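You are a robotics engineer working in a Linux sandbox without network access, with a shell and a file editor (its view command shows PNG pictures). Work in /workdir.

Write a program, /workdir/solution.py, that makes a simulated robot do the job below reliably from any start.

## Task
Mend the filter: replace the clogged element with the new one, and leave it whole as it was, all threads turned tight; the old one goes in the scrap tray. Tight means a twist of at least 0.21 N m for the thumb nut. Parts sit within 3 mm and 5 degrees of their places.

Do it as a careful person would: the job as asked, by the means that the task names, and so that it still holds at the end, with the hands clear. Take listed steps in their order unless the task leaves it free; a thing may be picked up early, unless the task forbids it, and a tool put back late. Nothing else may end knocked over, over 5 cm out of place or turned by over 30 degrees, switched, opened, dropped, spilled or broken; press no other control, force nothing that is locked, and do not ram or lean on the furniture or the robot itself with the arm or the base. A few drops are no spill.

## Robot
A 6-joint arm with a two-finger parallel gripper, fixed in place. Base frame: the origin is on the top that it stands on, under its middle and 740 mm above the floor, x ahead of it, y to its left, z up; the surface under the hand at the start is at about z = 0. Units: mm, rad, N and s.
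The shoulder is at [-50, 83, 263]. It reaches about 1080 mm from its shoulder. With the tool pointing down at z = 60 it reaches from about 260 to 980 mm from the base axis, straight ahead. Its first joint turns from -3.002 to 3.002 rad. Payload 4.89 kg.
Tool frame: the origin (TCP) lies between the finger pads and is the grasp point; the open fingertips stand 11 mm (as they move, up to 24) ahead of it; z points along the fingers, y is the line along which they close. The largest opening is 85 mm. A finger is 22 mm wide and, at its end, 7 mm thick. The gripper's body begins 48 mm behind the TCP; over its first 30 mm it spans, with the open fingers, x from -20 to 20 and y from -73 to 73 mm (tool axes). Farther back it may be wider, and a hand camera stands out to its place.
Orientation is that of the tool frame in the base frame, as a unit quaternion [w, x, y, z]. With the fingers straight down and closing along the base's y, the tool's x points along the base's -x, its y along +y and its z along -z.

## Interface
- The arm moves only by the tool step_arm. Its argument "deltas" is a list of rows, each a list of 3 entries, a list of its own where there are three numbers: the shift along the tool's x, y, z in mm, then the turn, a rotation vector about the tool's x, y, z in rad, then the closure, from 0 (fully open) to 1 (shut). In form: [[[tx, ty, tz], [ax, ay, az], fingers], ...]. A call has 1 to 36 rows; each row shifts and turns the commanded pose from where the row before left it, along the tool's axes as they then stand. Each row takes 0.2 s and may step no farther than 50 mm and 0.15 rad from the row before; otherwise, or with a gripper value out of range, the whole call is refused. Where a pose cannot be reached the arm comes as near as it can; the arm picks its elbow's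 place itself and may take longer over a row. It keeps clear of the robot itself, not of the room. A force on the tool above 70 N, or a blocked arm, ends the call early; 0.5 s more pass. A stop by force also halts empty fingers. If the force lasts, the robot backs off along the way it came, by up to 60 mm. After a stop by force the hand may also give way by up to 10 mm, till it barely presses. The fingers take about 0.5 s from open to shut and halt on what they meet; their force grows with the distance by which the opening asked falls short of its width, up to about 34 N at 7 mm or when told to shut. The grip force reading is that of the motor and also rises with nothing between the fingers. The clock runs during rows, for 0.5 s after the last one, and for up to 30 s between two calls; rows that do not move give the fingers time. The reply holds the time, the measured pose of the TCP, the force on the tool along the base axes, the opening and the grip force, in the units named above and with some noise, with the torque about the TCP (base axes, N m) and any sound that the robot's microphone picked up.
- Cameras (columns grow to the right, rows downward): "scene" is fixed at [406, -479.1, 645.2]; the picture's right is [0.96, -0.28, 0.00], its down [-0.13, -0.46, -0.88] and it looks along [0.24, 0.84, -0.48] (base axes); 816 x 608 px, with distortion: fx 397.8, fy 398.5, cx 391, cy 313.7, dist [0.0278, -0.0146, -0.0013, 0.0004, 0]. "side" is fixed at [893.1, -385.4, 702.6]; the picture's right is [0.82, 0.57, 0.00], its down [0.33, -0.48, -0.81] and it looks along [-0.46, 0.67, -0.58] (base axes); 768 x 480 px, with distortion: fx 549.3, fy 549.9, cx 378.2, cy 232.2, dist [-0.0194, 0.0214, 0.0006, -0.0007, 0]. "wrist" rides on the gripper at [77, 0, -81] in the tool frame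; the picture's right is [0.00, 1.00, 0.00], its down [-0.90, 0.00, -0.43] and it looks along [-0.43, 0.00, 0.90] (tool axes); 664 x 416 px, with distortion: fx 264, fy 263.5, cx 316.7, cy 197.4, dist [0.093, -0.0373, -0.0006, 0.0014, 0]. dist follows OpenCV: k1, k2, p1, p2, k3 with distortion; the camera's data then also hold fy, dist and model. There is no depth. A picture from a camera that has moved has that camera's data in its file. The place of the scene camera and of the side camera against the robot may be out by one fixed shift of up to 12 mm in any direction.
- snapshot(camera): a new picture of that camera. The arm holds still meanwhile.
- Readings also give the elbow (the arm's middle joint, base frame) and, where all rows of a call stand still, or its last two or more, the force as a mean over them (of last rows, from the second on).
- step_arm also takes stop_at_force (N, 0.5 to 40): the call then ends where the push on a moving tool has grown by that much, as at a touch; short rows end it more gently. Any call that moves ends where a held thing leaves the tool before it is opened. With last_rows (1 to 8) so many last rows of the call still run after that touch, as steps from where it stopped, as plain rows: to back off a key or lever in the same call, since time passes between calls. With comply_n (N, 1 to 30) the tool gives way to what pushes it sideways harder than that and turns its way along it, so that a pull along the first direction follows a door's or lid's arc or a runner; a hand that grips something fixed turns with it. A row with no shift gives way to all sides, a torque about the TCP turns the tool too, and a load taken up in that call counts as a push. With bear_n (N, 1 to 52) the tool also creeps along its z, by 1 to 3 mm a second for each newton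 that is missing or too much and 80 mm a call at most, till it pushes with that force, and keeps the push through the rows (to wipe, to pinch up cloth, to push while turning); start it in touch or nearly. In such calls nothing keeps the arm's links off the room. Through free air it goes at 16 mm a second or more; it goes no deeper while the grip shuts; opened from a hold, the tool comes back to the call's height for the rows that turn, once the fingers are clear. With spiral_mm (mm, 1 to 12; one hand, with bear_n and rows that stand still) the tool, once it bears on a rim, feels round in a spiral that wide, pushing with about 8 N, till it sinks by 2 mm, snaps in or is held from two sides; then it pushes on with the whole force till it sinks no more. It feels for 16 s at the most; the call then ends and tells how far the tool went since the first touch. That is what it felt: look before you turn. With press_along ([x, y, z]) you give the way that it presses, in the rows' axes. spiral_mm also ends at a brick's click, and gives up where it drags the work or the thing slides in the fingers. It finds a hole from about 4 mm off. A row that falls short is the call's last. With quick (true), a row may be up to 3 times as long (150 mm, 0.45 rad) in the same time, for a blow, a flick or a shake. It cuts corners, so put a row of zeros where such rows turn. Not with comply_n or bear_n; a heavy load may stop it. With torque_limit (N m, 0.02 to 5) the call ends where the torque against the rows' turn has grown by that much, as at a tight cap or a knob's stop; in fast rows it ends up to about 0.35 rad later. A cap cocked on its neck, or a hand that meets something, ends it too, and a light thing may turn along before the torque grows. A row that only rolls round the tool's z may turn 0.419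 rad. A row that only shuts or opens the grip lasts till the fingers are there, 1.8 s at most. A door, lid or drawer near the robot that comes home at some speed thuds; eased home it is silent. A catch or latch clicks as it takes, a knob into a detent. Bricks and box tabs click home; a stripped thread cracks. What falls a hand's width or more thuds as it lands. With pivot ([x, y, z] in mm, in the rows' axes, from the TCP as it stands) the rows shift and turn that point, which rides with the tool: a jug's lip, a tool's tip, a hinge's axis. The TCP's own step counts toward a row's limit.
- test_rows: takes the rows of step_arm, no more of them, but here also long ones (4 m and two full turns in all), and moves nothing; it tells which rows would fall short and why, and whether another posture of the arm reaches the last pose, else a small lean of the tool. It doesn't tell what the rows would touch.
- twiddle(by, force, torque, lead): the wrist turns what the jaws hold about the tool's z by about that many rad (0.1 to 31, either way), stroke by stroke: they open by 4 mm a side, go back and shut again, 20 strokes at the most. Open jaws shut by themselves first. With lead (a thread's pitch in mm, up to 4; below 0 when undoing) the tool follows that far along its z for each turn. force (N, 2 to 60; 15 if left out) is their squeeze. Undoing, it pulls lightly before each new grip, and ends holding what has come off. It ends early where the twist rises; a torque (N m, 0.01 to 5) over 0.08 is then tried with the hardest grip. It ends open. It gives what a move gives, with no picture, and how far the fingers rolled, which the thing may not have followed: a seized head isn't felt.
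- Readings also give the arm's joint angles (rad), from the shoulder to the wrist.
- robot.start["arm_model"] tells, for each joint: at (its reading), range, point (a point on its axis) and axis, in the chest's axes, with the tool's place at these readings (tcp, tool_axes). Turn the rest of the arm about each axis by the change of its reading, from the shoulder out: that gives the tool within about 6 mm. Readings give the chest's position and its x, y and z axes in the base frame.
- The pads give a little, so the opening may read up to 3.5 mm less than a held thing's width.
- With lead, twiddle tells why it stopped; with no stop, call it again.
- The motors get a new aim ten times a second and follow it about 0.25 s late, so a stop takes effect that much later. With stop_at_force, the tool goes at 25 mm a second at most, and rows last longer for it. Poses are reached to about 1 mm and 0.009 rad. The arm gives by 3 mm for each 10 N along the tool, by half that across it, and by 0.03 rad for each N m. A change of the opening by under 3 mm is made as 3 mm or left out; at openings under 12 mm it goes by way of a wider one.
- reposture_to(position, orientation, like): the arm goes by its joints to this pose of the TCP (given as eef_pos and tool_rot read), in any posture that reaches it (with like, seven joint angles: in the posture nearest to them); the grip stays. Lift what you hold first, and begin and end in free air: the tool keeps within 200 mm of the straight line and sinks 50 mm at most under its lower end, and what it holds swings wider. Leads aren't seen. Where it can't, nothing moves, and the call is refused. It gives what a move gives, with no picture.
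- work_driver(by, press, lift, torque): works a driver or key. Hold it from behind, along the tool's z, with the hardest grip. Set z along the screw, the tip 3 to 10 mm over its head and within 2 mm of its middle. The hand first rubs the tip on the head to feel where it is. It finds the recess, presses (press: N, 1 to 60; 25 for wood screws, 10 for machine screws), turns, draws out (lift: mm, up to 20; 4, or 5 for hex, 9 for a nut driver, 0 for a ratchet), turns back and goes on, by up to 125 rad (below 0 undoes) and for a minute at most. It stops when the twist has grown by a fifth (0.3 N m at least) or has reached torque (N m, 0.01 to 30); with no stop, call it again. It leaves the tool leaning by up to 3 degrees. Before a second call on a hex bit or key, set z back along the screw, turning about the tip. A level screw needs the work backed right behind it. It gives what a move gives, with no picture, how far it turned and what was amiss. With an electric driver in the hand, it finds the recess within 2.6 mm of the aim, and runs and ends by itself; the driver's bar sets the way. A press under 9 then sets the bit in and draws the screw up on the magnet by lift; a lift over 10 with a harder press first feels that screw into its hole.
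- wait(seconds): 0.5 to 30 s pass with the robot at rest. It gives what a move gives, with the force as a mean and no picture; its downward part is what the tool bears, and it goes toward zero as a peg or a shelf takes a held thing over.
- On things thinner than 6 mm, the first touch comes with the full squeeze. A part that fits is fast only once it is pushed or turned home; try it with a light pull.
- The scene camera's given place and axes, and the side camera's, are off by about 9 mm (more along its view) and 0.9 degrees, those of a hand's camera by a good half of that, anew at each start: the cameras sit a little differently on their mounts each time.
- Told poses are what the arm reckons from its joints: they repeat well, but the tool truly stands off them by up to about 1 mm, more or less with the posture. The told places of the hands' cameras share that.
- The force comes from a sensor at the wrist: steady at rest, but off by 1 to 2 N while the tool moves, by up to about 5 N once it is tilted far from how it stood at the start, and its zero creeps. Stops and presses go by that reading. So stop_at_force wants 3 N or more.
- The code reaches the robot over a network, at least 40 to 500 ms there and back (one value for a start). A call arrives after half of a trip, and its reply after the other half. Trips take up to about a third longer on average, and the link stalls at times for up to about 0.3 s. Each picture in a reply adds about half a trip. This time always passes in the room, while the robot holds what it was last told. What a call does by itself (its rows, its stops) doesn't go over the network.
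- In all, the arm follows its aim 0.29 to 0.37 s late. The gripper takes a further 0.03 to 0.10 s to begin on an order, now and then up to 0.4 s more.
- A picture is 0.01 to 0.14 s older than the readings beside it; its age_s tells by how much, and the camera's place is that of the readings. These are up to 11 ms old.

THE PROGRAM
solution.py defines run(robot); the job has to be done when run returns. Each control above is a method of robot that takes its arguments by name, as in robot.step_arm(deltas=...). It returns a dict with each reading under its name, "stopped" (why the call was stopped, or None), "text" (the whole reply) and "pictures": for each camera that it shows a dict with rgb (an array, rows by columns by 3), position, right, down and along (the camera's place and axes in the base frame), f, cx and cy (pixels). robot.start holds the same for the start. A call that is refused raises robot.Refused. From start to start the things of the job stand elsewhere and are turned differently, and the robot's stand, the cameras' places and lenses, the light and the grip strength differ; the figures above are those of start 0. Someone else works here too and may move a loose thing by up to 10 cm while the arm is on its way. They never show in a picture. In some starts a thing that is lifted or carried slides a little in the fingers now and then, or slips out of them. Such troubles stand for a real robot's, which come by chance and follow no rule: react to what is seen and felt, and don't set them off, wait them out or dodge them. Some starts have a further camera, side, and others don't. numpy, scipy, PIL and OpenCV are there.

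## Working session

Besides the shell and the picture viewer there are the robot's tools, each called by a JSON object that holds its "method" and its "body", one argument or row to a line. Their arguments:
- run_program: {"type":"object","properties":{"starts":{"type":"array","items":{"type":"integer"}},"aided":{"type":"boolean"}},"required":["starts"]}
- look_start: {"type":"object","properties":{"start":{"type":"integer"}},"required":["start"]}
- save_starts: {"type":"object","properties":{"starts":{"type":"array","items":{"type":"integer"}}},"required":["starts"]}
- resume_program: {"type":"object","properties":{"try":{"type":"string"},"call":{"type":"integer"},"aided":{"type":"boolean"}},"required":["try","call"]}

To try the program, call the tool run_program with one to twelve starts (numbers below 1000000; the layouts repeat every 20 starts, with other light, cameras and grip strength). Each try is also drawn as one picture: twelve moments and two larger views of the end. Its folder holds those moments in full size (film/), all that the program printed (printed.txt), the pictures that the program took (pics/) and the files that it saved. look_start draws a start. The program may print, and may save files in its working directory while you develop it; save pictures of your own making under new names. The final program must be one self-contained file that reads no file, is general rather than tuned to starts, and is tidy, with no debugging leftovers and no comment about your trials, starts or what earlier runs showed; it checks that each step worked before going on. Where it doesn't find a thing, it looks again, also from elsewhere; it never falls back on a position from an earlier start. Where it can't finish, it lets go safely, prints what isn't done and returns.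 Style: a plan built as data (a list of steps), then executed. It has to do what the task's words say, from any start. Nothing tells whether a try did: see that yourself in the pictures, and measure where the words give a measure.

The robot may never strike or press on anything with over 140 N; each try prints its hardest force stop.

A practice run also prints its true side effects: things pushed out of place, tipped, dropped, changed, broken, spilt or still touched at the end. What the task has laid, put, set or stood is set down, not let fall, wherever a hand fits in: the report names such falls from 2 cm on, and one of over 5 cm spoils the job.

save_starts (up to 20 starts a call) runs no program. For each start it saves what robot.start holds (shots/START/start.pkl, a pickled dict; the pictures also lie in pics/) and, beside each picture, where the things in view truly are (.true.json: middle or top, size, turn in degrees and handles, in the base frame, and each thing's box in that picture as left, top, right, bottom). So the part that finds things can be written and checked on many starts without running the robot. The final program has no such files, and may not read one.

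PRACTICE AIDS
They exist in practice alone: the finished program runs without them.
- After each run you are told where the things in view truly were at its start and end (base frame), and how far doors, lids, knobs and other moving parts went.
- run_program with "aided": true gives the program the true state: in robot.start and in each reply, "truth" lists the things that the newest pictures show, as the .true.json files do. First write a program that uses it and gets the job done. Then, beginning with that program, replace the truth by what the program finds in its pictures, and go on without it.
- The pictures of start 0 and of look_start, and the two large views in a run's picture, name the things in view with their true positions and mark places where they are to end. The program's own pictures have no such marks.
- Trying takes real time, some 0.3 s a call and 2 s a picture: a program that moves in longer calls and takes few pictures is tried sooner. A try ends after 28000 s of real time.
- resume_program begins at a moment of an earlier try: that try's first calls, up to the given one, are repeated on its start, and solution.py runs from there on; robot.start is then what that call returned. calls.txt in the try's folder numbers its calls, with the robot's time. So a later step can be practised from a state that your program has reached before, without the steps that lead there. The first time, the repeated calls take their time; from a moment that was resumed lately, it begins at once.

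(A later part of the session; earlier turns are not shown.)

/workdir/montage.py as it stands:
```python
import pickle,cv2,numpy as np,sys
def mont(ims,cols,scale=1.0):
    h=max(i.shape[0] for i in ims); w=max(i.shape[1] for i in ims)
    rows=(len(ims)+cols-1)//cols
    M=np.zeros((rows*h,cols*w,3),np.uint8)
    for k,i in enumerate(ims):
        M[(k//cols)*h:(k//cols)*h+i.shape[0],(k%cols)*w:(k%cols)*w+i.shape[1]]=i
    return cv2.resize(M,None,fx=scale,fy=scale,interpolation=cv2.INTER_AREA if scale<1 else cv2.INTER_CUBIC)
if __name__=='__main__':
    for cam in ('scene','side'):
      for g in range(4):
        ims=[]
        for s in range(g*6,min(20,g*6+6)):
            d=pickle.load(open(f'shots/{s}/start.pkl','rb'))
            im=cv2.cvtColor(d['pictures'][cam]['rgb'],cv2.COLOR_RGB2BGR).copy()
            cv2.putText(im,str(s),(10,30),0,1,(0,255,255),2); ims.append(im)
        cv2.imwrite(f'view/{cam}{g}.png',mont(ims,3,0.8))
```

View /workdir/view/scene0.png

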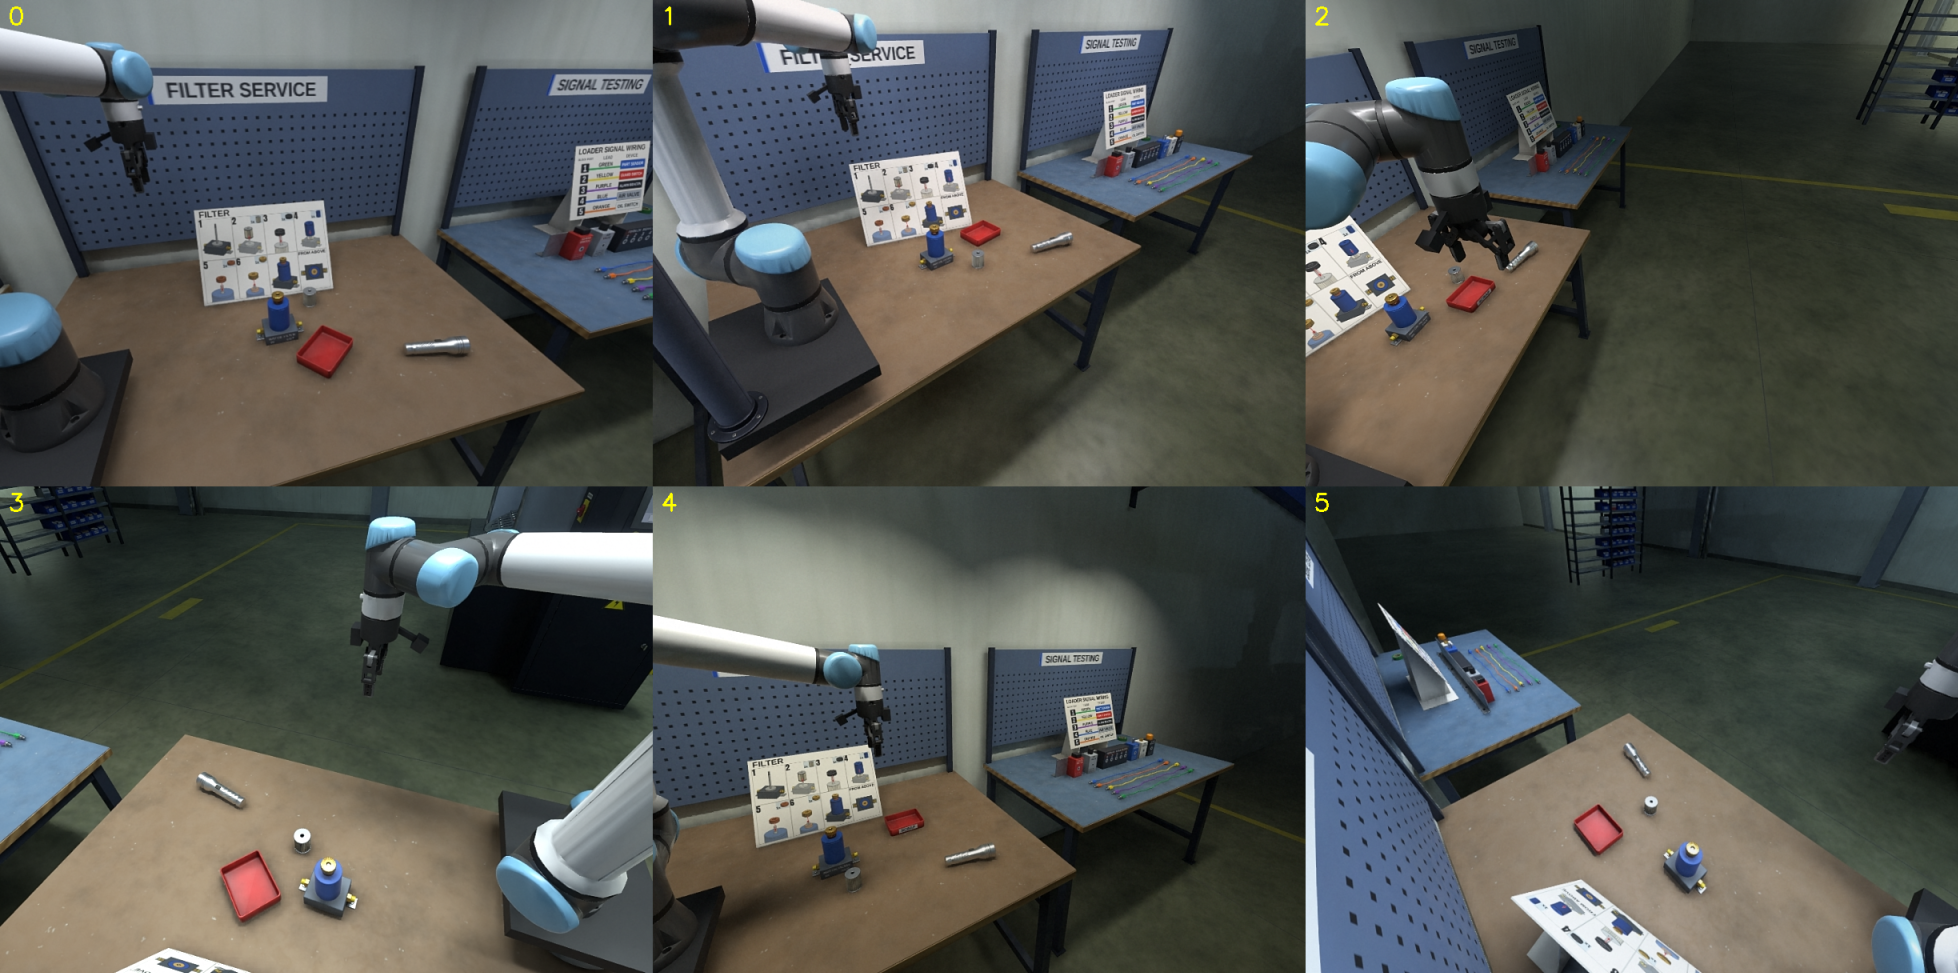

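View /workdir/view/scene1.png

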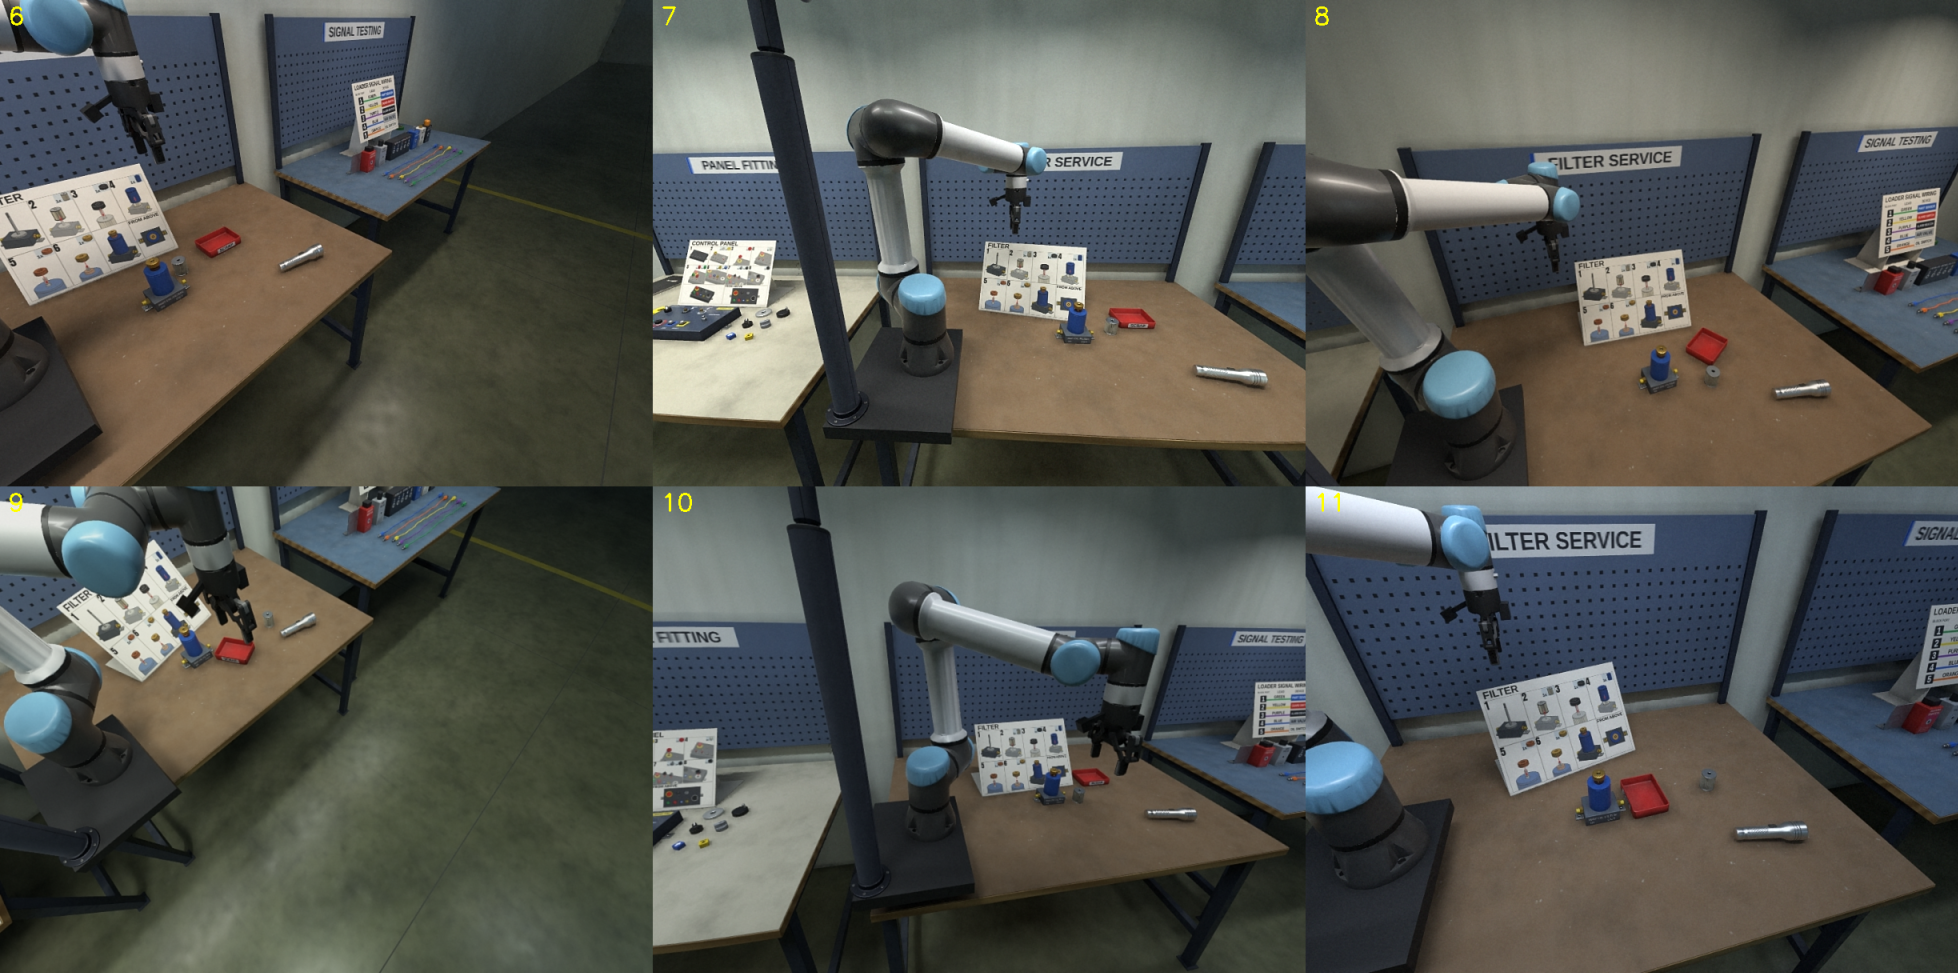

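View /workdir/view/scene2.png

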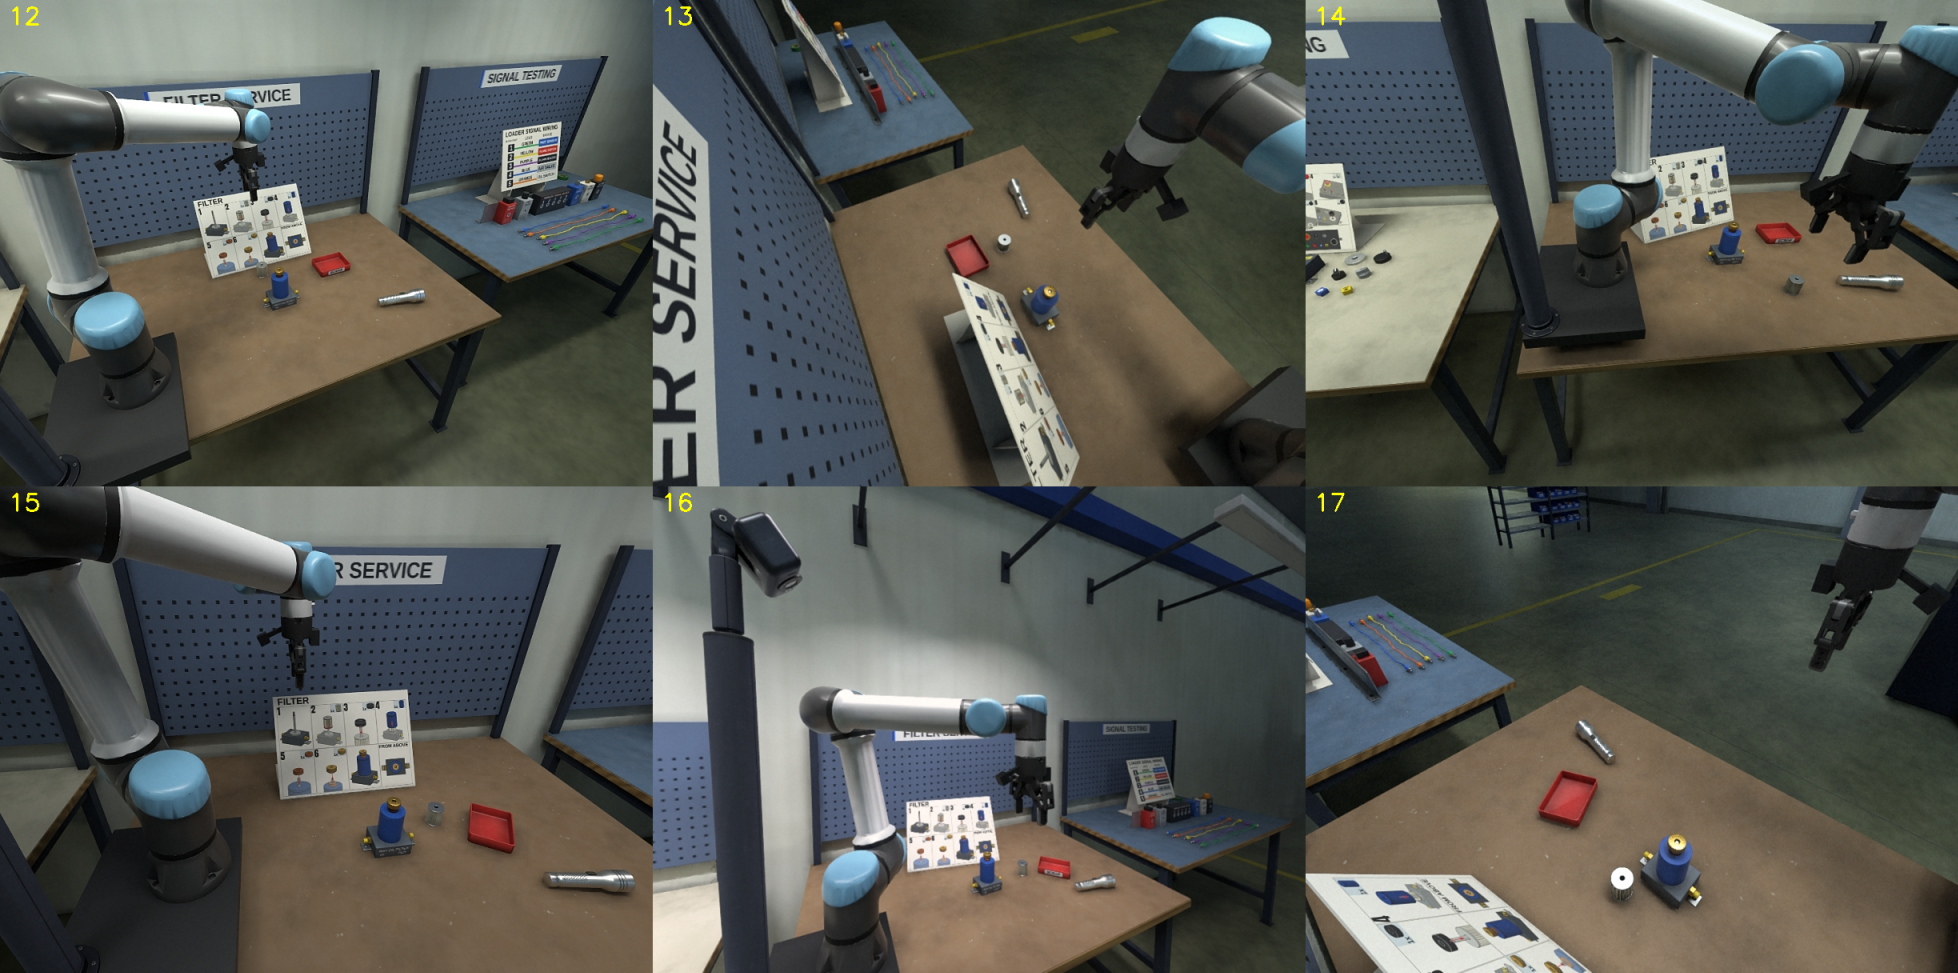

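```bash
cd /workdir; python3 -c "
import pickle,cv2,json
from montage import mont
ims=[]
for s in (15,0,18,19):
    d=pickle.load(open(f'shots/{s}/start.pkl','rb'))
    t=json.load(open(f'shots/{s}/pics/000_side.true.json'))
    b=[o['box'] for o in t['things'] if o['name']=='leaflet']
    if not b: continue
    b=b[0]; print(s,b)
    im=cv2.cvtColor(d['pictures']['side']['rgb'],cv2.COLOR_RGB2BGR)[max(0,b[1]):b[3]+60,max(0,b[0]):b[2]]
    ims.append(im)
cv2.imwrite('view/a.png',mont(ims,2,2.2))
"
```

```text
15 [-3, 100, 335, 422]
0 [350, 97, 591, 317]
18 [44, 74, 374, 387]
19 [290, -14, 541, 258]
```

View /workdir/view/a.png

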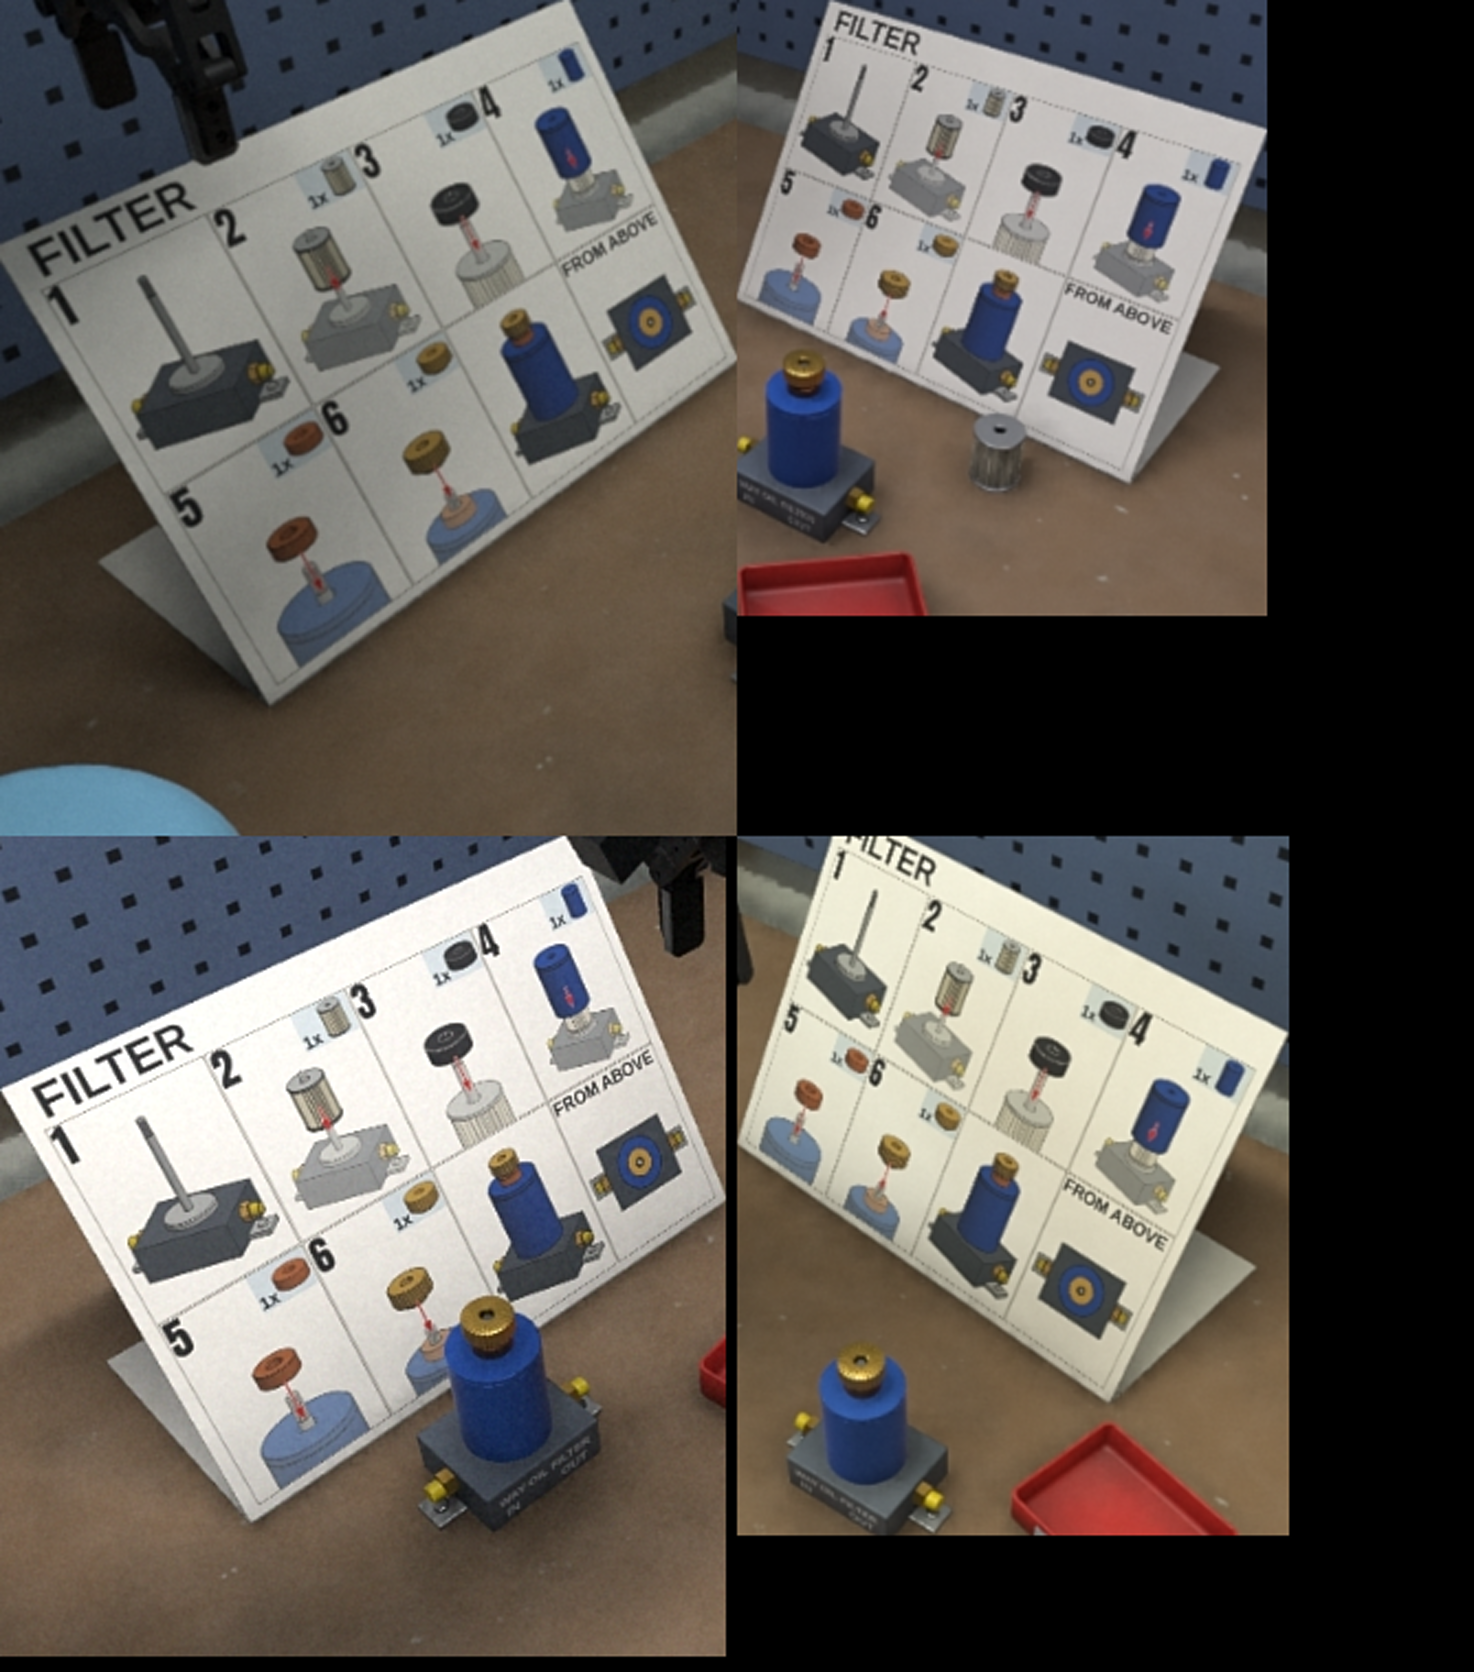

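```bash
cd /workdir; cat > lib0.py <<'E'
import numpy as np, pickle
from scipy.spatial.transform import Rotation as Rot
def rot_of(q): return Rot.from_quat([q[1],q[2],q[3],q[0]]).as_matrix()
DOWN=np.diag([-1.,1.,-1.])
def down(yaw,tilt=0): return Rot.from_euler('z',yaw).as_matrix()@DOWN@Rot.from_euler('y',tilt).as_matrix()
class Arm:
    def __init__(s,robot):
        s.r=robot; s.last=robot.start; s.sync(); s.grip=0.; s.n=0
    def sync(s):
        s.p=np.array(s.last['eef_pos'],float); s.R=rot_of(s.last['tool_rot'])
    def note(s,o,tag):
        s.last=o
        print('>>',tag,'|',o['text'].replace('\n','; ').split('joint angles')[0],'| J',o.get('joint angles'),'| stopped',o['stopped'],'| pics',list(o.get('pictures',{})), '| tail', o['text'].split('chest axes')[-1][55:].replace('\n','; '))
        return o
    def go(s,p=None,R=None,grip=None,step=40,turn=0.14,hold=0,tag='go',**kw):
        p=s.p if p is None else np.array(p,float); R=s.R if R is None else R
        if grip is not None: s.grip=grip
        rv=Rot.from_matrix(s.R.T@R).as_rotvec()
        n=int(max(1,np.ceil(np.linalg.norm(p-s.p)/step),np.ceil(np.linalg.norm(rv)/turn)))
        d=(p-s.p)/n; rows=[]; Rc=s.R
        for i in range(n):
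            rows.append([list(map(float,Rc.T@d)),list(map(float,rv/n)),float(s.grip)]); Rc=Rc@Rot.from_rotvec(rv/n).as_matrix()
        rows+=[[[0,0,0],[0,0,0],float(s.grip)]]*hold
        for i in range(0,len(rows),36):
            o=s.note(s.r.step_arm(deltas=rows[i:i+36],**kw),tag+' '+str(np.round(p,1)))
            if o['stopped']: s.sync(); return o
        s.p,s.R=p,R
        return o
    def snap(s,cam='wrist',tag=''):
        o=s.r.snapshot(camera=cam); s.n+=1
        pickle.dump(o,open(f'snap_{s.n:02d}_{tag}.pkl','wb'))
        if 'truth' in o: print('truth',tag,o['truth'])
        return o
E
cat lib0.py > solution.py; cat >> solution.py <<'E'
def run(robot):
    a=Arm(robot)
    T={t['name']:t for t in (robot.start['truth'] if isinstance(robot.start['truth'],list) else robot.start['truth']['things'])}
    c=np.array(T['thumb nut']['centre'][:2])
    print([m for m in dir(robot) if not m.startswith('_')])
    o=a.go([*c,380],down(0)); print(o.keys()); print(o['text'])
    a.snap(tag='high')
    a.go([*c,200]); a.snap(tag='mid')
    a.go([*c,165]); a.snap(tag='y0')
    a.go([*c,165],down(np.pi/2)); a.snap(tag='y90')
    a.go([*c,165],down(0))
    a.go([*c,148],grip=0.4,step=10); a.snap(tag='at')
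    a.go(grip=1,hold=3); a.snap(tag='gripped')
    o=a.note(robot.twiddle(by=-31,force=30,torque=1.0,lead=-1.5),'twiddle'); print(o['text']); a.sync()
    a.snap(tag='tw1')
E
```

```text
(no output)
```

{"method": "run_program", "body": {
  "starts": [0],
  "aided": true
}}

```text
start 0: the program ran to its end; ended at 90 s after 15 calls; force stops 0; side effects: none; picture: runs/002_start0/film.png
truly, at the start (base frame, mm): new element middle [617.0, 298.0, 25.0], turned -60.0 degrees; filter housing middle [500.0, 190.0, 73.0], turned 0.0 degrees; sealing collar middle [500.0, 190.0, 116.0], turned 0.0 degrees; thumb nut middle [500.0, 190.0, 129.0], turned 0.0 degrees; scrap tray top [600.0, 83.0, 4.0], turned 42.0 degrees; leaflet middle [509.0, 455.0, 133.0], turned -3.0 degrees
truly, at the end (base frame, mm): new element middle [617.0, 298.0, 25.0], turned -60.0 degrees; filter housing middle [500.0, 190.0, 73.0], turned 0.0 degrees; sealing collar middle [500.0, 190.0, 117.0], turned 0.0 degrees; thumb nut middle [500.0, 190.0, 133.0], turned 160.0 degrees; scrap tray top [600.0, 83.0, 4.0], turned 42.0 degrees; scrap tray middle [600.0, 83.0, 15.0], turned -138.0 degrees; leaflet middle [509.0, 455.0, 133.0], turned -3.0 degrees
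 'filter housing', 'centre': [500.0, 190.0, 73.0], 'size': [58.0, 58.0, 78.0], 'yaw': 0.0, 'tilt': 0, 'foot_top_z': [34.0, 112.0]}, {'name': 'sealing collar', 'centre': [500.0, 190.0, 116.0], 'size': [26.0, 26.0, 9.0], 'yaw': 0.0, 'tilt': 0, 'foot_top_z': [112.0, 121.0]}, {'name': 'thumb nut', 'centre': [500.0, 190.0, 129.0], 'size': [32.0, 32.0, 17.0], 'yaw': 0.0, 'tilt': 0, 'foot_top_z': [121.0, 138.0]}, {'name': 'scrap tray', 'top': [600.0, 83.0, 4.0], 'size': [116.0, 86.0], 'yaw': 42.0}, {'name': 'scrap tray', 'centre': [600.0, 83.0, 15.0], 'size': [130.0, 100.0, 30.0], 'yaw': -138.0, 'tilt': 0, 'foot_top_z': [0.0, 30.0]}, {'name': 'leaflet', 'centre': [509.0, 455.0, 133.0], 'size': [420.0, 193.0, 265.0], 'yaw': -3.0, 'tilt': 0, 'foot_top_z': [0.0, 265.0]}]
>> twiddle | t: 89.5; eef_pos: [500.4, 189.8, 151.8]; tool_rot: [-0.001, 0.985, -0.175, -0.004]; contact_force: [-0.1, 0.0, 0.0]; mean force: [-0.04, 0.03, -0.04]; ft_torque: [0.01, -0.02, 0.01]; gripper_width: 48.1; finger_force: 0.1;  | J [0.122, 0.216, 0.0, 2.162, 2.372, 1.567, -2.669] | stopped None | pics [] | tail ingers rolled: -15.359; strokes: 6
t: 89.5
eef_pos: [500.4, 189.8, 151.8]
tool_rot: [-0.001, 0.985, -0.175, -0.004]
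contact_force: [-0.1, 0.0, 0.0]
mean force: [-0.04, 0.03, -0.04]
ft_torque: [0.01, -0.02, 0.01]
gripper_width: 48.1
finger_force: 0.1
joint angles: [0.122, 0.216, 0.0, 2.162, 2.372, 1.567, -2.669]
elbow: [150.0, 17.9, 678.0]
chest position: [-0.2, -0.0, 263.2]
chest axes: [[1.0, 0.0, 0.0], [0.0, 1.0, 0.0], [0.0, 0.0, 1.0]]
fingers rolled: -15.359
strokes: 6
truth tw1 [{'name': 'new element', 'centre': [617.0, 298.0, 25.0], 'size': [42.0, 42.0, 50.0], 'yaw': -60.0, 'tilt': 0, 'foot_top_z': [0.0, 50.0]}, {'name': 'filter housing', 'centre': [500.0, 190.0, 73.0], 'size': [58.0, 58.0, 78.0], 'yaw': 0.0, 'tilt': 0, 'foot_top_z': [34.0, 112.0]}, {'name': 'sealing collar', 'centre': [500.0, 190.0, 117.0], 'size': [26.0, 26.0, 9.0], 'yaw': 0.0, 'tilt': 0, 'foot_top_z': [112.0, 121.0]}, {'name': 'thumb nut', 'centre': [500.0, 190.0, 133.0], 'size': [32.0, 32.0, 17.0], 'yaw': 160.0, 'tilt': 0, 'foot_top_z': [124.0, 141.0]}, {'name': 'scrap tray', 'top': [600.0, 83.0, 4.0], 'size': [116.0, 86.0], 'yaw': 42.0}, {'name': 'scrap tray', 'centre': [600.0, 83.0, 15.0], 'size': [130.0, 100.0, 30.0], 'yaw': -138.0, 'tilt': 0, 'foot_top_z': [0.0, 30.0]}, {'name': 'leaflet', 'centre': [509.0, 455.0, 133.0], 'size': [420.0, 193.0, 265.0], 'yaw': -3.0, 'tilt': 0, 'foot_top_z': [0.0, 265.0]}]
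```

```bash
cd /workdir; ls -R runs/002_start0 | head -70; grep -v '^truth' runs/002_start0/printed.txt | cut -c1-420 | head -50; cat runs/002_start0/calls.txt | cut -c1-200
```

```text
runs/002_start0:
calls.txt
film
film.png
pics
printed.txt
snap_01_high.pkl
snap_02_mid.pkl
snap_03_y0.pkl
snap_04_y90.pkl
snap_05_at.pkl
snap_06_gripped.pkl
snap_07_tw1.pkl
solution.py

runs/002_start0/film:
00_0s.png
01_0s.png
02_6s.png
03_6s.png
04_12s.png
05_12s.png
06_17s.png
07_17s.png
08_90s.png
09_90s.png
10_90s.png
11_90s.png

runs/002_start0/pics:
000_scene.json
000_scene.png
000_side.json
000_side.png
000_wrist.json
000_wrist.png
002_wrist.json
002_wrist.png
005_wrist.json
005_wrist.png
007_wrist.json
007_wrist.png
010_wrist.json
010_wrist.png
014_wrist.json
014_wrist.png
016_wrist.json
016_wrist.png
019_wrist.json
019_wrist.png
['Refused', 'start']
>> go [500. 190. 380.] | t: 3.1; eef_pos: [500.6, 189.8, 380.0]; tool_rot: [0.0, 0.001, 1.0, 0.0]; contact_force: [-0.4, -0.2, 0.1]; ft_torque: [0.02, -0.05, 0.0]; gripper_width: 85.3; finger_force: 0.0;  | J [0.124, -0.061, 0.0, 1.799, 1.738, 1.571, 0.126] | stopped None | pics [] | tail 1.0]]
dict_keys(['stopped', 'text', 't', 'eef_pos', 'tool_rot', 'contact_force', 'ft_torque', 'gripper_width', 'finger_force', 'joint angles', 'elbow', "joints allow a turn about the tool's z of", 'chest position', 'chest axes', 'truth', 'pictures'])
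t: 3.1
eef_pos: [500.6, 189.8, 380.0]
tool_rot: [0.0, 0.001, 1.0, 0.0]
contact_force: [-0.4, -0.2, 0.1]
ft_torque: [0.02, -0.05, 0.0]
gripper_width: 85.3
finger_force: 0.0
joint angles: [0.124, -0.061, 0.0, 1.799, 1.738, 1.571, 0.126]
elbow: [32.9, 3.9, 686.9]
joints allow a turn about the tool's z of: [2.793, -3.142]
chest position: [-0.2, -0.0, 263.2]
chest axes: [[1.0, -0.0001, 0.0], [0.0001, 1.0, 0.0], [0.0, 0.0, 1.0]]
>> go [500. 190. 200.] | t: 5.9; eef_pos: [500.4, 190.6, 199.7]; tool_rot: [0.0, 0.001, 1.0, 0.0]; contact_force: [-0.1, 0.1, 0.7]; ft_torque: [0.0, -0.03, 0.02]; gripper_width: 85.3; finger_force: 0.0;  | J [0.126, 0.126, 0.0, 2.112, 2.238, 1.571, 0.127] | stopped None | pics [] | tail 
>> go [500. 190. 165.] | t: 7.8; eef_pos: [499.9, 190.8, 164.8]; tool_rot: [0.0, 0.001, 1.0, 0.0]; contact_force: [0.0, 0.2, 0.3]; ft_torque: [-0.03, -0.02, 0.0]; gripper_width: 85.3; finger_force: 0.0;  | J [0.126, 0.188, 0.0, 2.154, 2.342, 1.571, 0.127] | stopped None | pics [] | tail 
>> go [500. 190. 165.] | t: 11.9; eef_pos: [500.9, 190.8, 164.7]; tool_rot: [0.001, 0.707, -0.707, -0.001]; contact_force: [-0.1, 0.1, 0.4]; ft_torque: [-0.02, -0.02, 0.01]; gripper_width: 85.3; finger_force: 0.1;  | J [0.126, 0.19, 0.0, 2.152, 2.34, 1.571, -1.445] | stopped None | pics [] | tail 
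>> go [500. 190. 165.] | t: 16.0; eef_pos: [500.7, 190.8, 164.3]; tool_rot: [0.001, 0.002, 1.0, 0.0]; contact_force: [-0.1, 0.4, 0.1]; ft_torque: [-0.06, -0.02, 0.01]; gripper_width: 85.3; finger_force: 0.1;  | J [0.126, 0.19, 0.0, 2.154, 2.346, 1.571, 0.129] | stopped None | pics [] | tail 
>> go [500. 190. 148.] | t: 17.5; eef_pos: [500.3, 190.4, 147.8]; tool_rot: [0.001, 0.001, 1.0, 0.0]; contact_force: [-0.2, 0.1, 0.3]; ft_torque: [-0.01, -0.02, 0.01]; gripper_width: 51.3; finger_force: 0.0;  | J [0.126, 0.223, 0.0, 2.171, 2.396, 1.571, 0.126] | stopped None | pics [] | tail 
>> go [500. 190. 148.] | t: 20.2; eef_pos: [500.7, 189.9, 147.7]; tool_rot: [0.0, 0.001, 1.0, -0.001]; contact_force: [-1.0, -3.4, 0.4]; mean force: [-0.68, -3.06, 0.61]; ft_torque: [-0.17, -0.07, 0.05]; gripper_width: 32.1; finger_force: 33.3;  | J [0.124, 0.223, 0.0, 2.171, 2.395, 1.573, 0.126] | stopped None | pics [] | tail 
>> twiddle | t: 89.5; eef_pos: [500.4, 189.8, 151.8]; tool_rot: [-0.001, 0.985, -0.175, -0.004]; contact_force: [-0.1, 0.0, 0.0]; mean force: [-0.04, 0.03, -0.04]; ft_torque: [0.01, -0.02, 0.01]; gripper_width: 48.1; finger_force: 0.1;  | J [0.122, 0.216, 0.0, 2.162, 2.372, 1.567, -2.669] | stopped None | pics [] | tail ingers rolled: -15.359; strokes: 6
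t: 89.5
eef_pos: [500.4, 189.8, 151.8]
tool_rot: [-0.001, 0.985, -0.175, -0.004]
contact_force: [-0.1, 0.0, 0.0]
mean force: [-0.04, 0.03, -0.04]
ft_torque: [0.01, -0.02, 0.01]
gripper_width: 48.1
finger_force: 0.1
joint angles: [0.122, 0.216, 0.0, 2.162, 2.372, 1.567, -2.669]
elbow: [150.0, 17.9, 678.0]
chest position: [-0.2, -0.0, 263.2]
chest axes: [[1.0, 0.0, 0.0], [0.0, 1.0, 0.0], [0.0, 0.0, 1.0]]
fingers rolled: -15.359
strokes: 6
1 3.1 s step_arm
2 3.6 s snapshot
3 5.9 s step_arm
4 6.3 s snapshot
5 7.8 s step_arm
6 8.3 s snapshot
7 11.9 s step_arm
8 12.4 s snapshot
9 16.0 s step_arm
10 17.5 s step_arm
11 17.9 s snapshot
12 20.2 s step_arm
13 20.6 s snapshot
14 89.5 s twiddle
15 89.9 s snapshot
```

View /workdir/runs/002_start0/film.png

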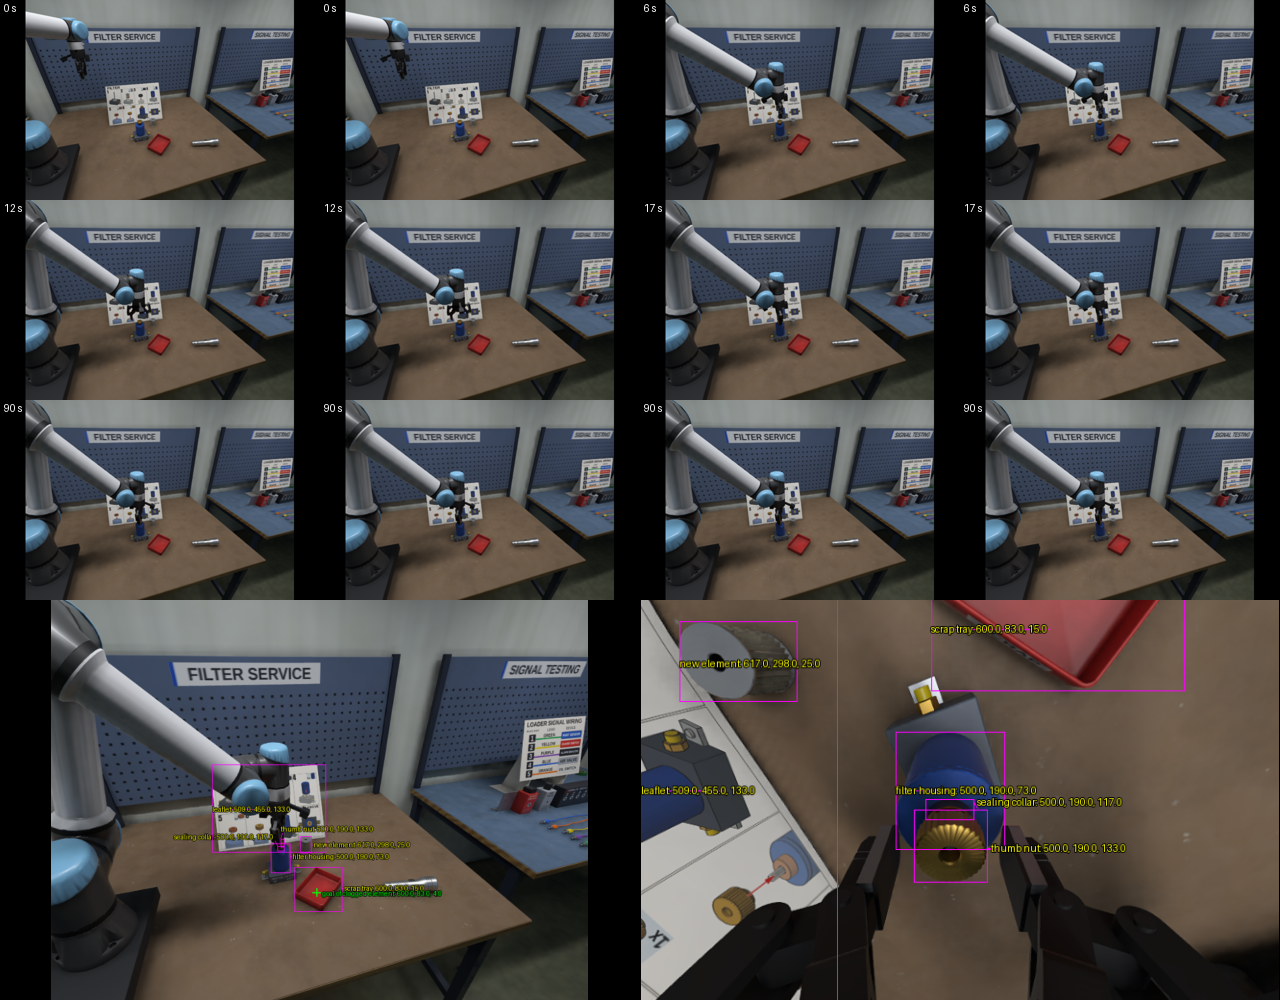

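```bash
cd /workdir; cat > m.py <<'E'
import sys,glob,cv2,os
from montage import mont
cols=int(sys.argv[1]); sc=float(sys.argv[2]); ims=[]
for f in sys.argv[3:]:
    im=cv2.imread(f); cv2.putText(im,os.path.basename(f)[:-4],(5,18),0,0.55,(0,255,255),1); ims.append(im)
cv2.imwrite('view/a.png',mont(ims,cols,sc))
E
python3 m.py 2 1.2 runs/002_start0/pics/0{02,05,07,10,14,16}_wrist.png
```

```text
(no output)
```

View /workdir/view/a.png

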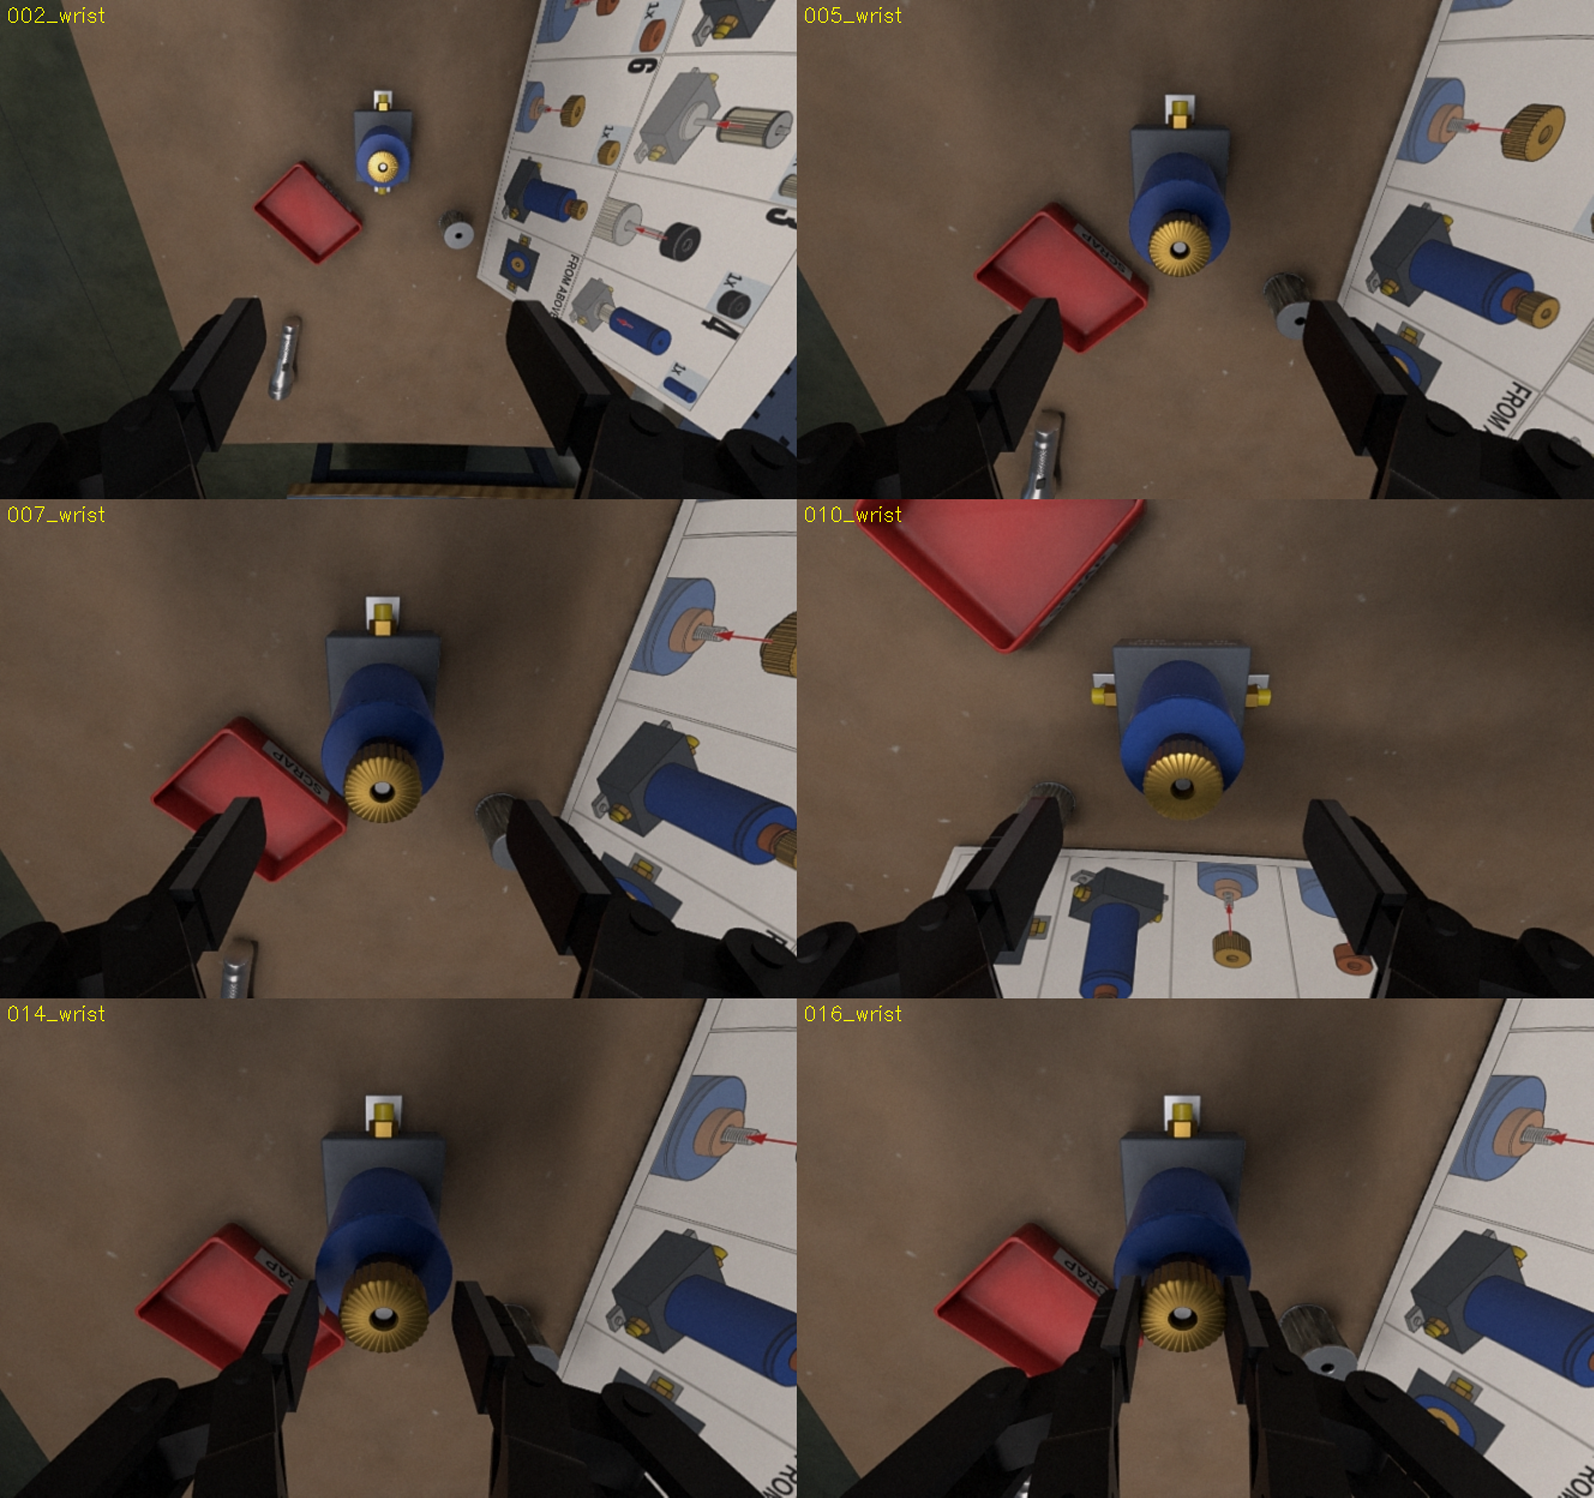

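```bash
cd /workdir; python3 - <<'E'
s=open('lib0.py').read()
s=s.replace("""        print('>>',tag,'|',o['text'].replace('\\n','; ').split('joint angles')[0],'| J',o.get('joint angles'),'| stopped',o['stopped'],'| pics',list(o.get('pictures',{})), '| tail', o['text'].split('chest axes')[-1][55:].replace('\\n','; '))""",
"""        skip=('elbow','chest','joint angles','tool_rot','joints allow')
        print('>>',tag,'|','; '.join(l for l in o['text'].split('\\n') if not l.startswith(skip)),'| j6',o['joint angles'][-1],'| STOP' if o['stopped'] else '',o['stopped'] or '')""")
s=s.replace("""print('truth',tag,o['truth'])""","""print('   truth',tag,[(t['name'],t.get('centre'),t.get('size'),t.get('foot_top_z'),t.get('tilt')) for t in o['truth'] if t['name'] not in ('leaflet','scrap tray')])""")
open('lib0.py','w').write(s)
E
cat lib0.py > solution.py; cat >> solution.py <<'E'
def run(robot):
    a=Arm(robot)
    c=np.array([500,190.])
    for i in range(4):
        o=a.note(robot.twiddle(by=-31,force=30,lead=-1.5),'twiddle'); a.sync()
        if o['gripper_width']<36: break
    a.grip=1
    a.snap(tag='off')
    a.go(a.p+[0,0,30],step=10); a.go(R=down(0)); a.snap(tag='lifted')
    def park(xy,z,op):
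        a.go([*a.p[:2],260]); a.go([*xy,260]); a.go([*xy,z+8]); a.go([*xy,z-8],step=1,stop_at_force=4); a.go(grip=op,hold=2); a.go([*xy,z+40]); a.snap(tag='parked'); a.go([*xy,260]); a.go([*c,260])
    park([480,40],26,0.3)
    a.go([*c,165],grip=0.4); a.snap(tag='collar')
    a.go([*c,138],step=10); a.go(grip=1,hold=3); a.snap(tag='collar_g'); a.go([*c,175],step=10); a.snap(tag='collar_up')
    park([400,60],26,0.4)
    a.go([*c,165],grip=0); a.snap(tag='housing')
    a.go([*c,105],step=10); a.go(grip=1,hold=3); a.snap(tag='housing_g'); a.go([*c,220],step=10); a.snap(tag='housing_up')
    park([380,180],71,0)
    a.go([*c,165],grip=0); a.snap(tag='inside'); a.snap('side','inside')
    a.go([*c,135]); a.snap(tag='inside2')
    a.go([*(c+[-60,0]),135]); a.snap(tag='inside3')
E
```

```text
(no output)
```

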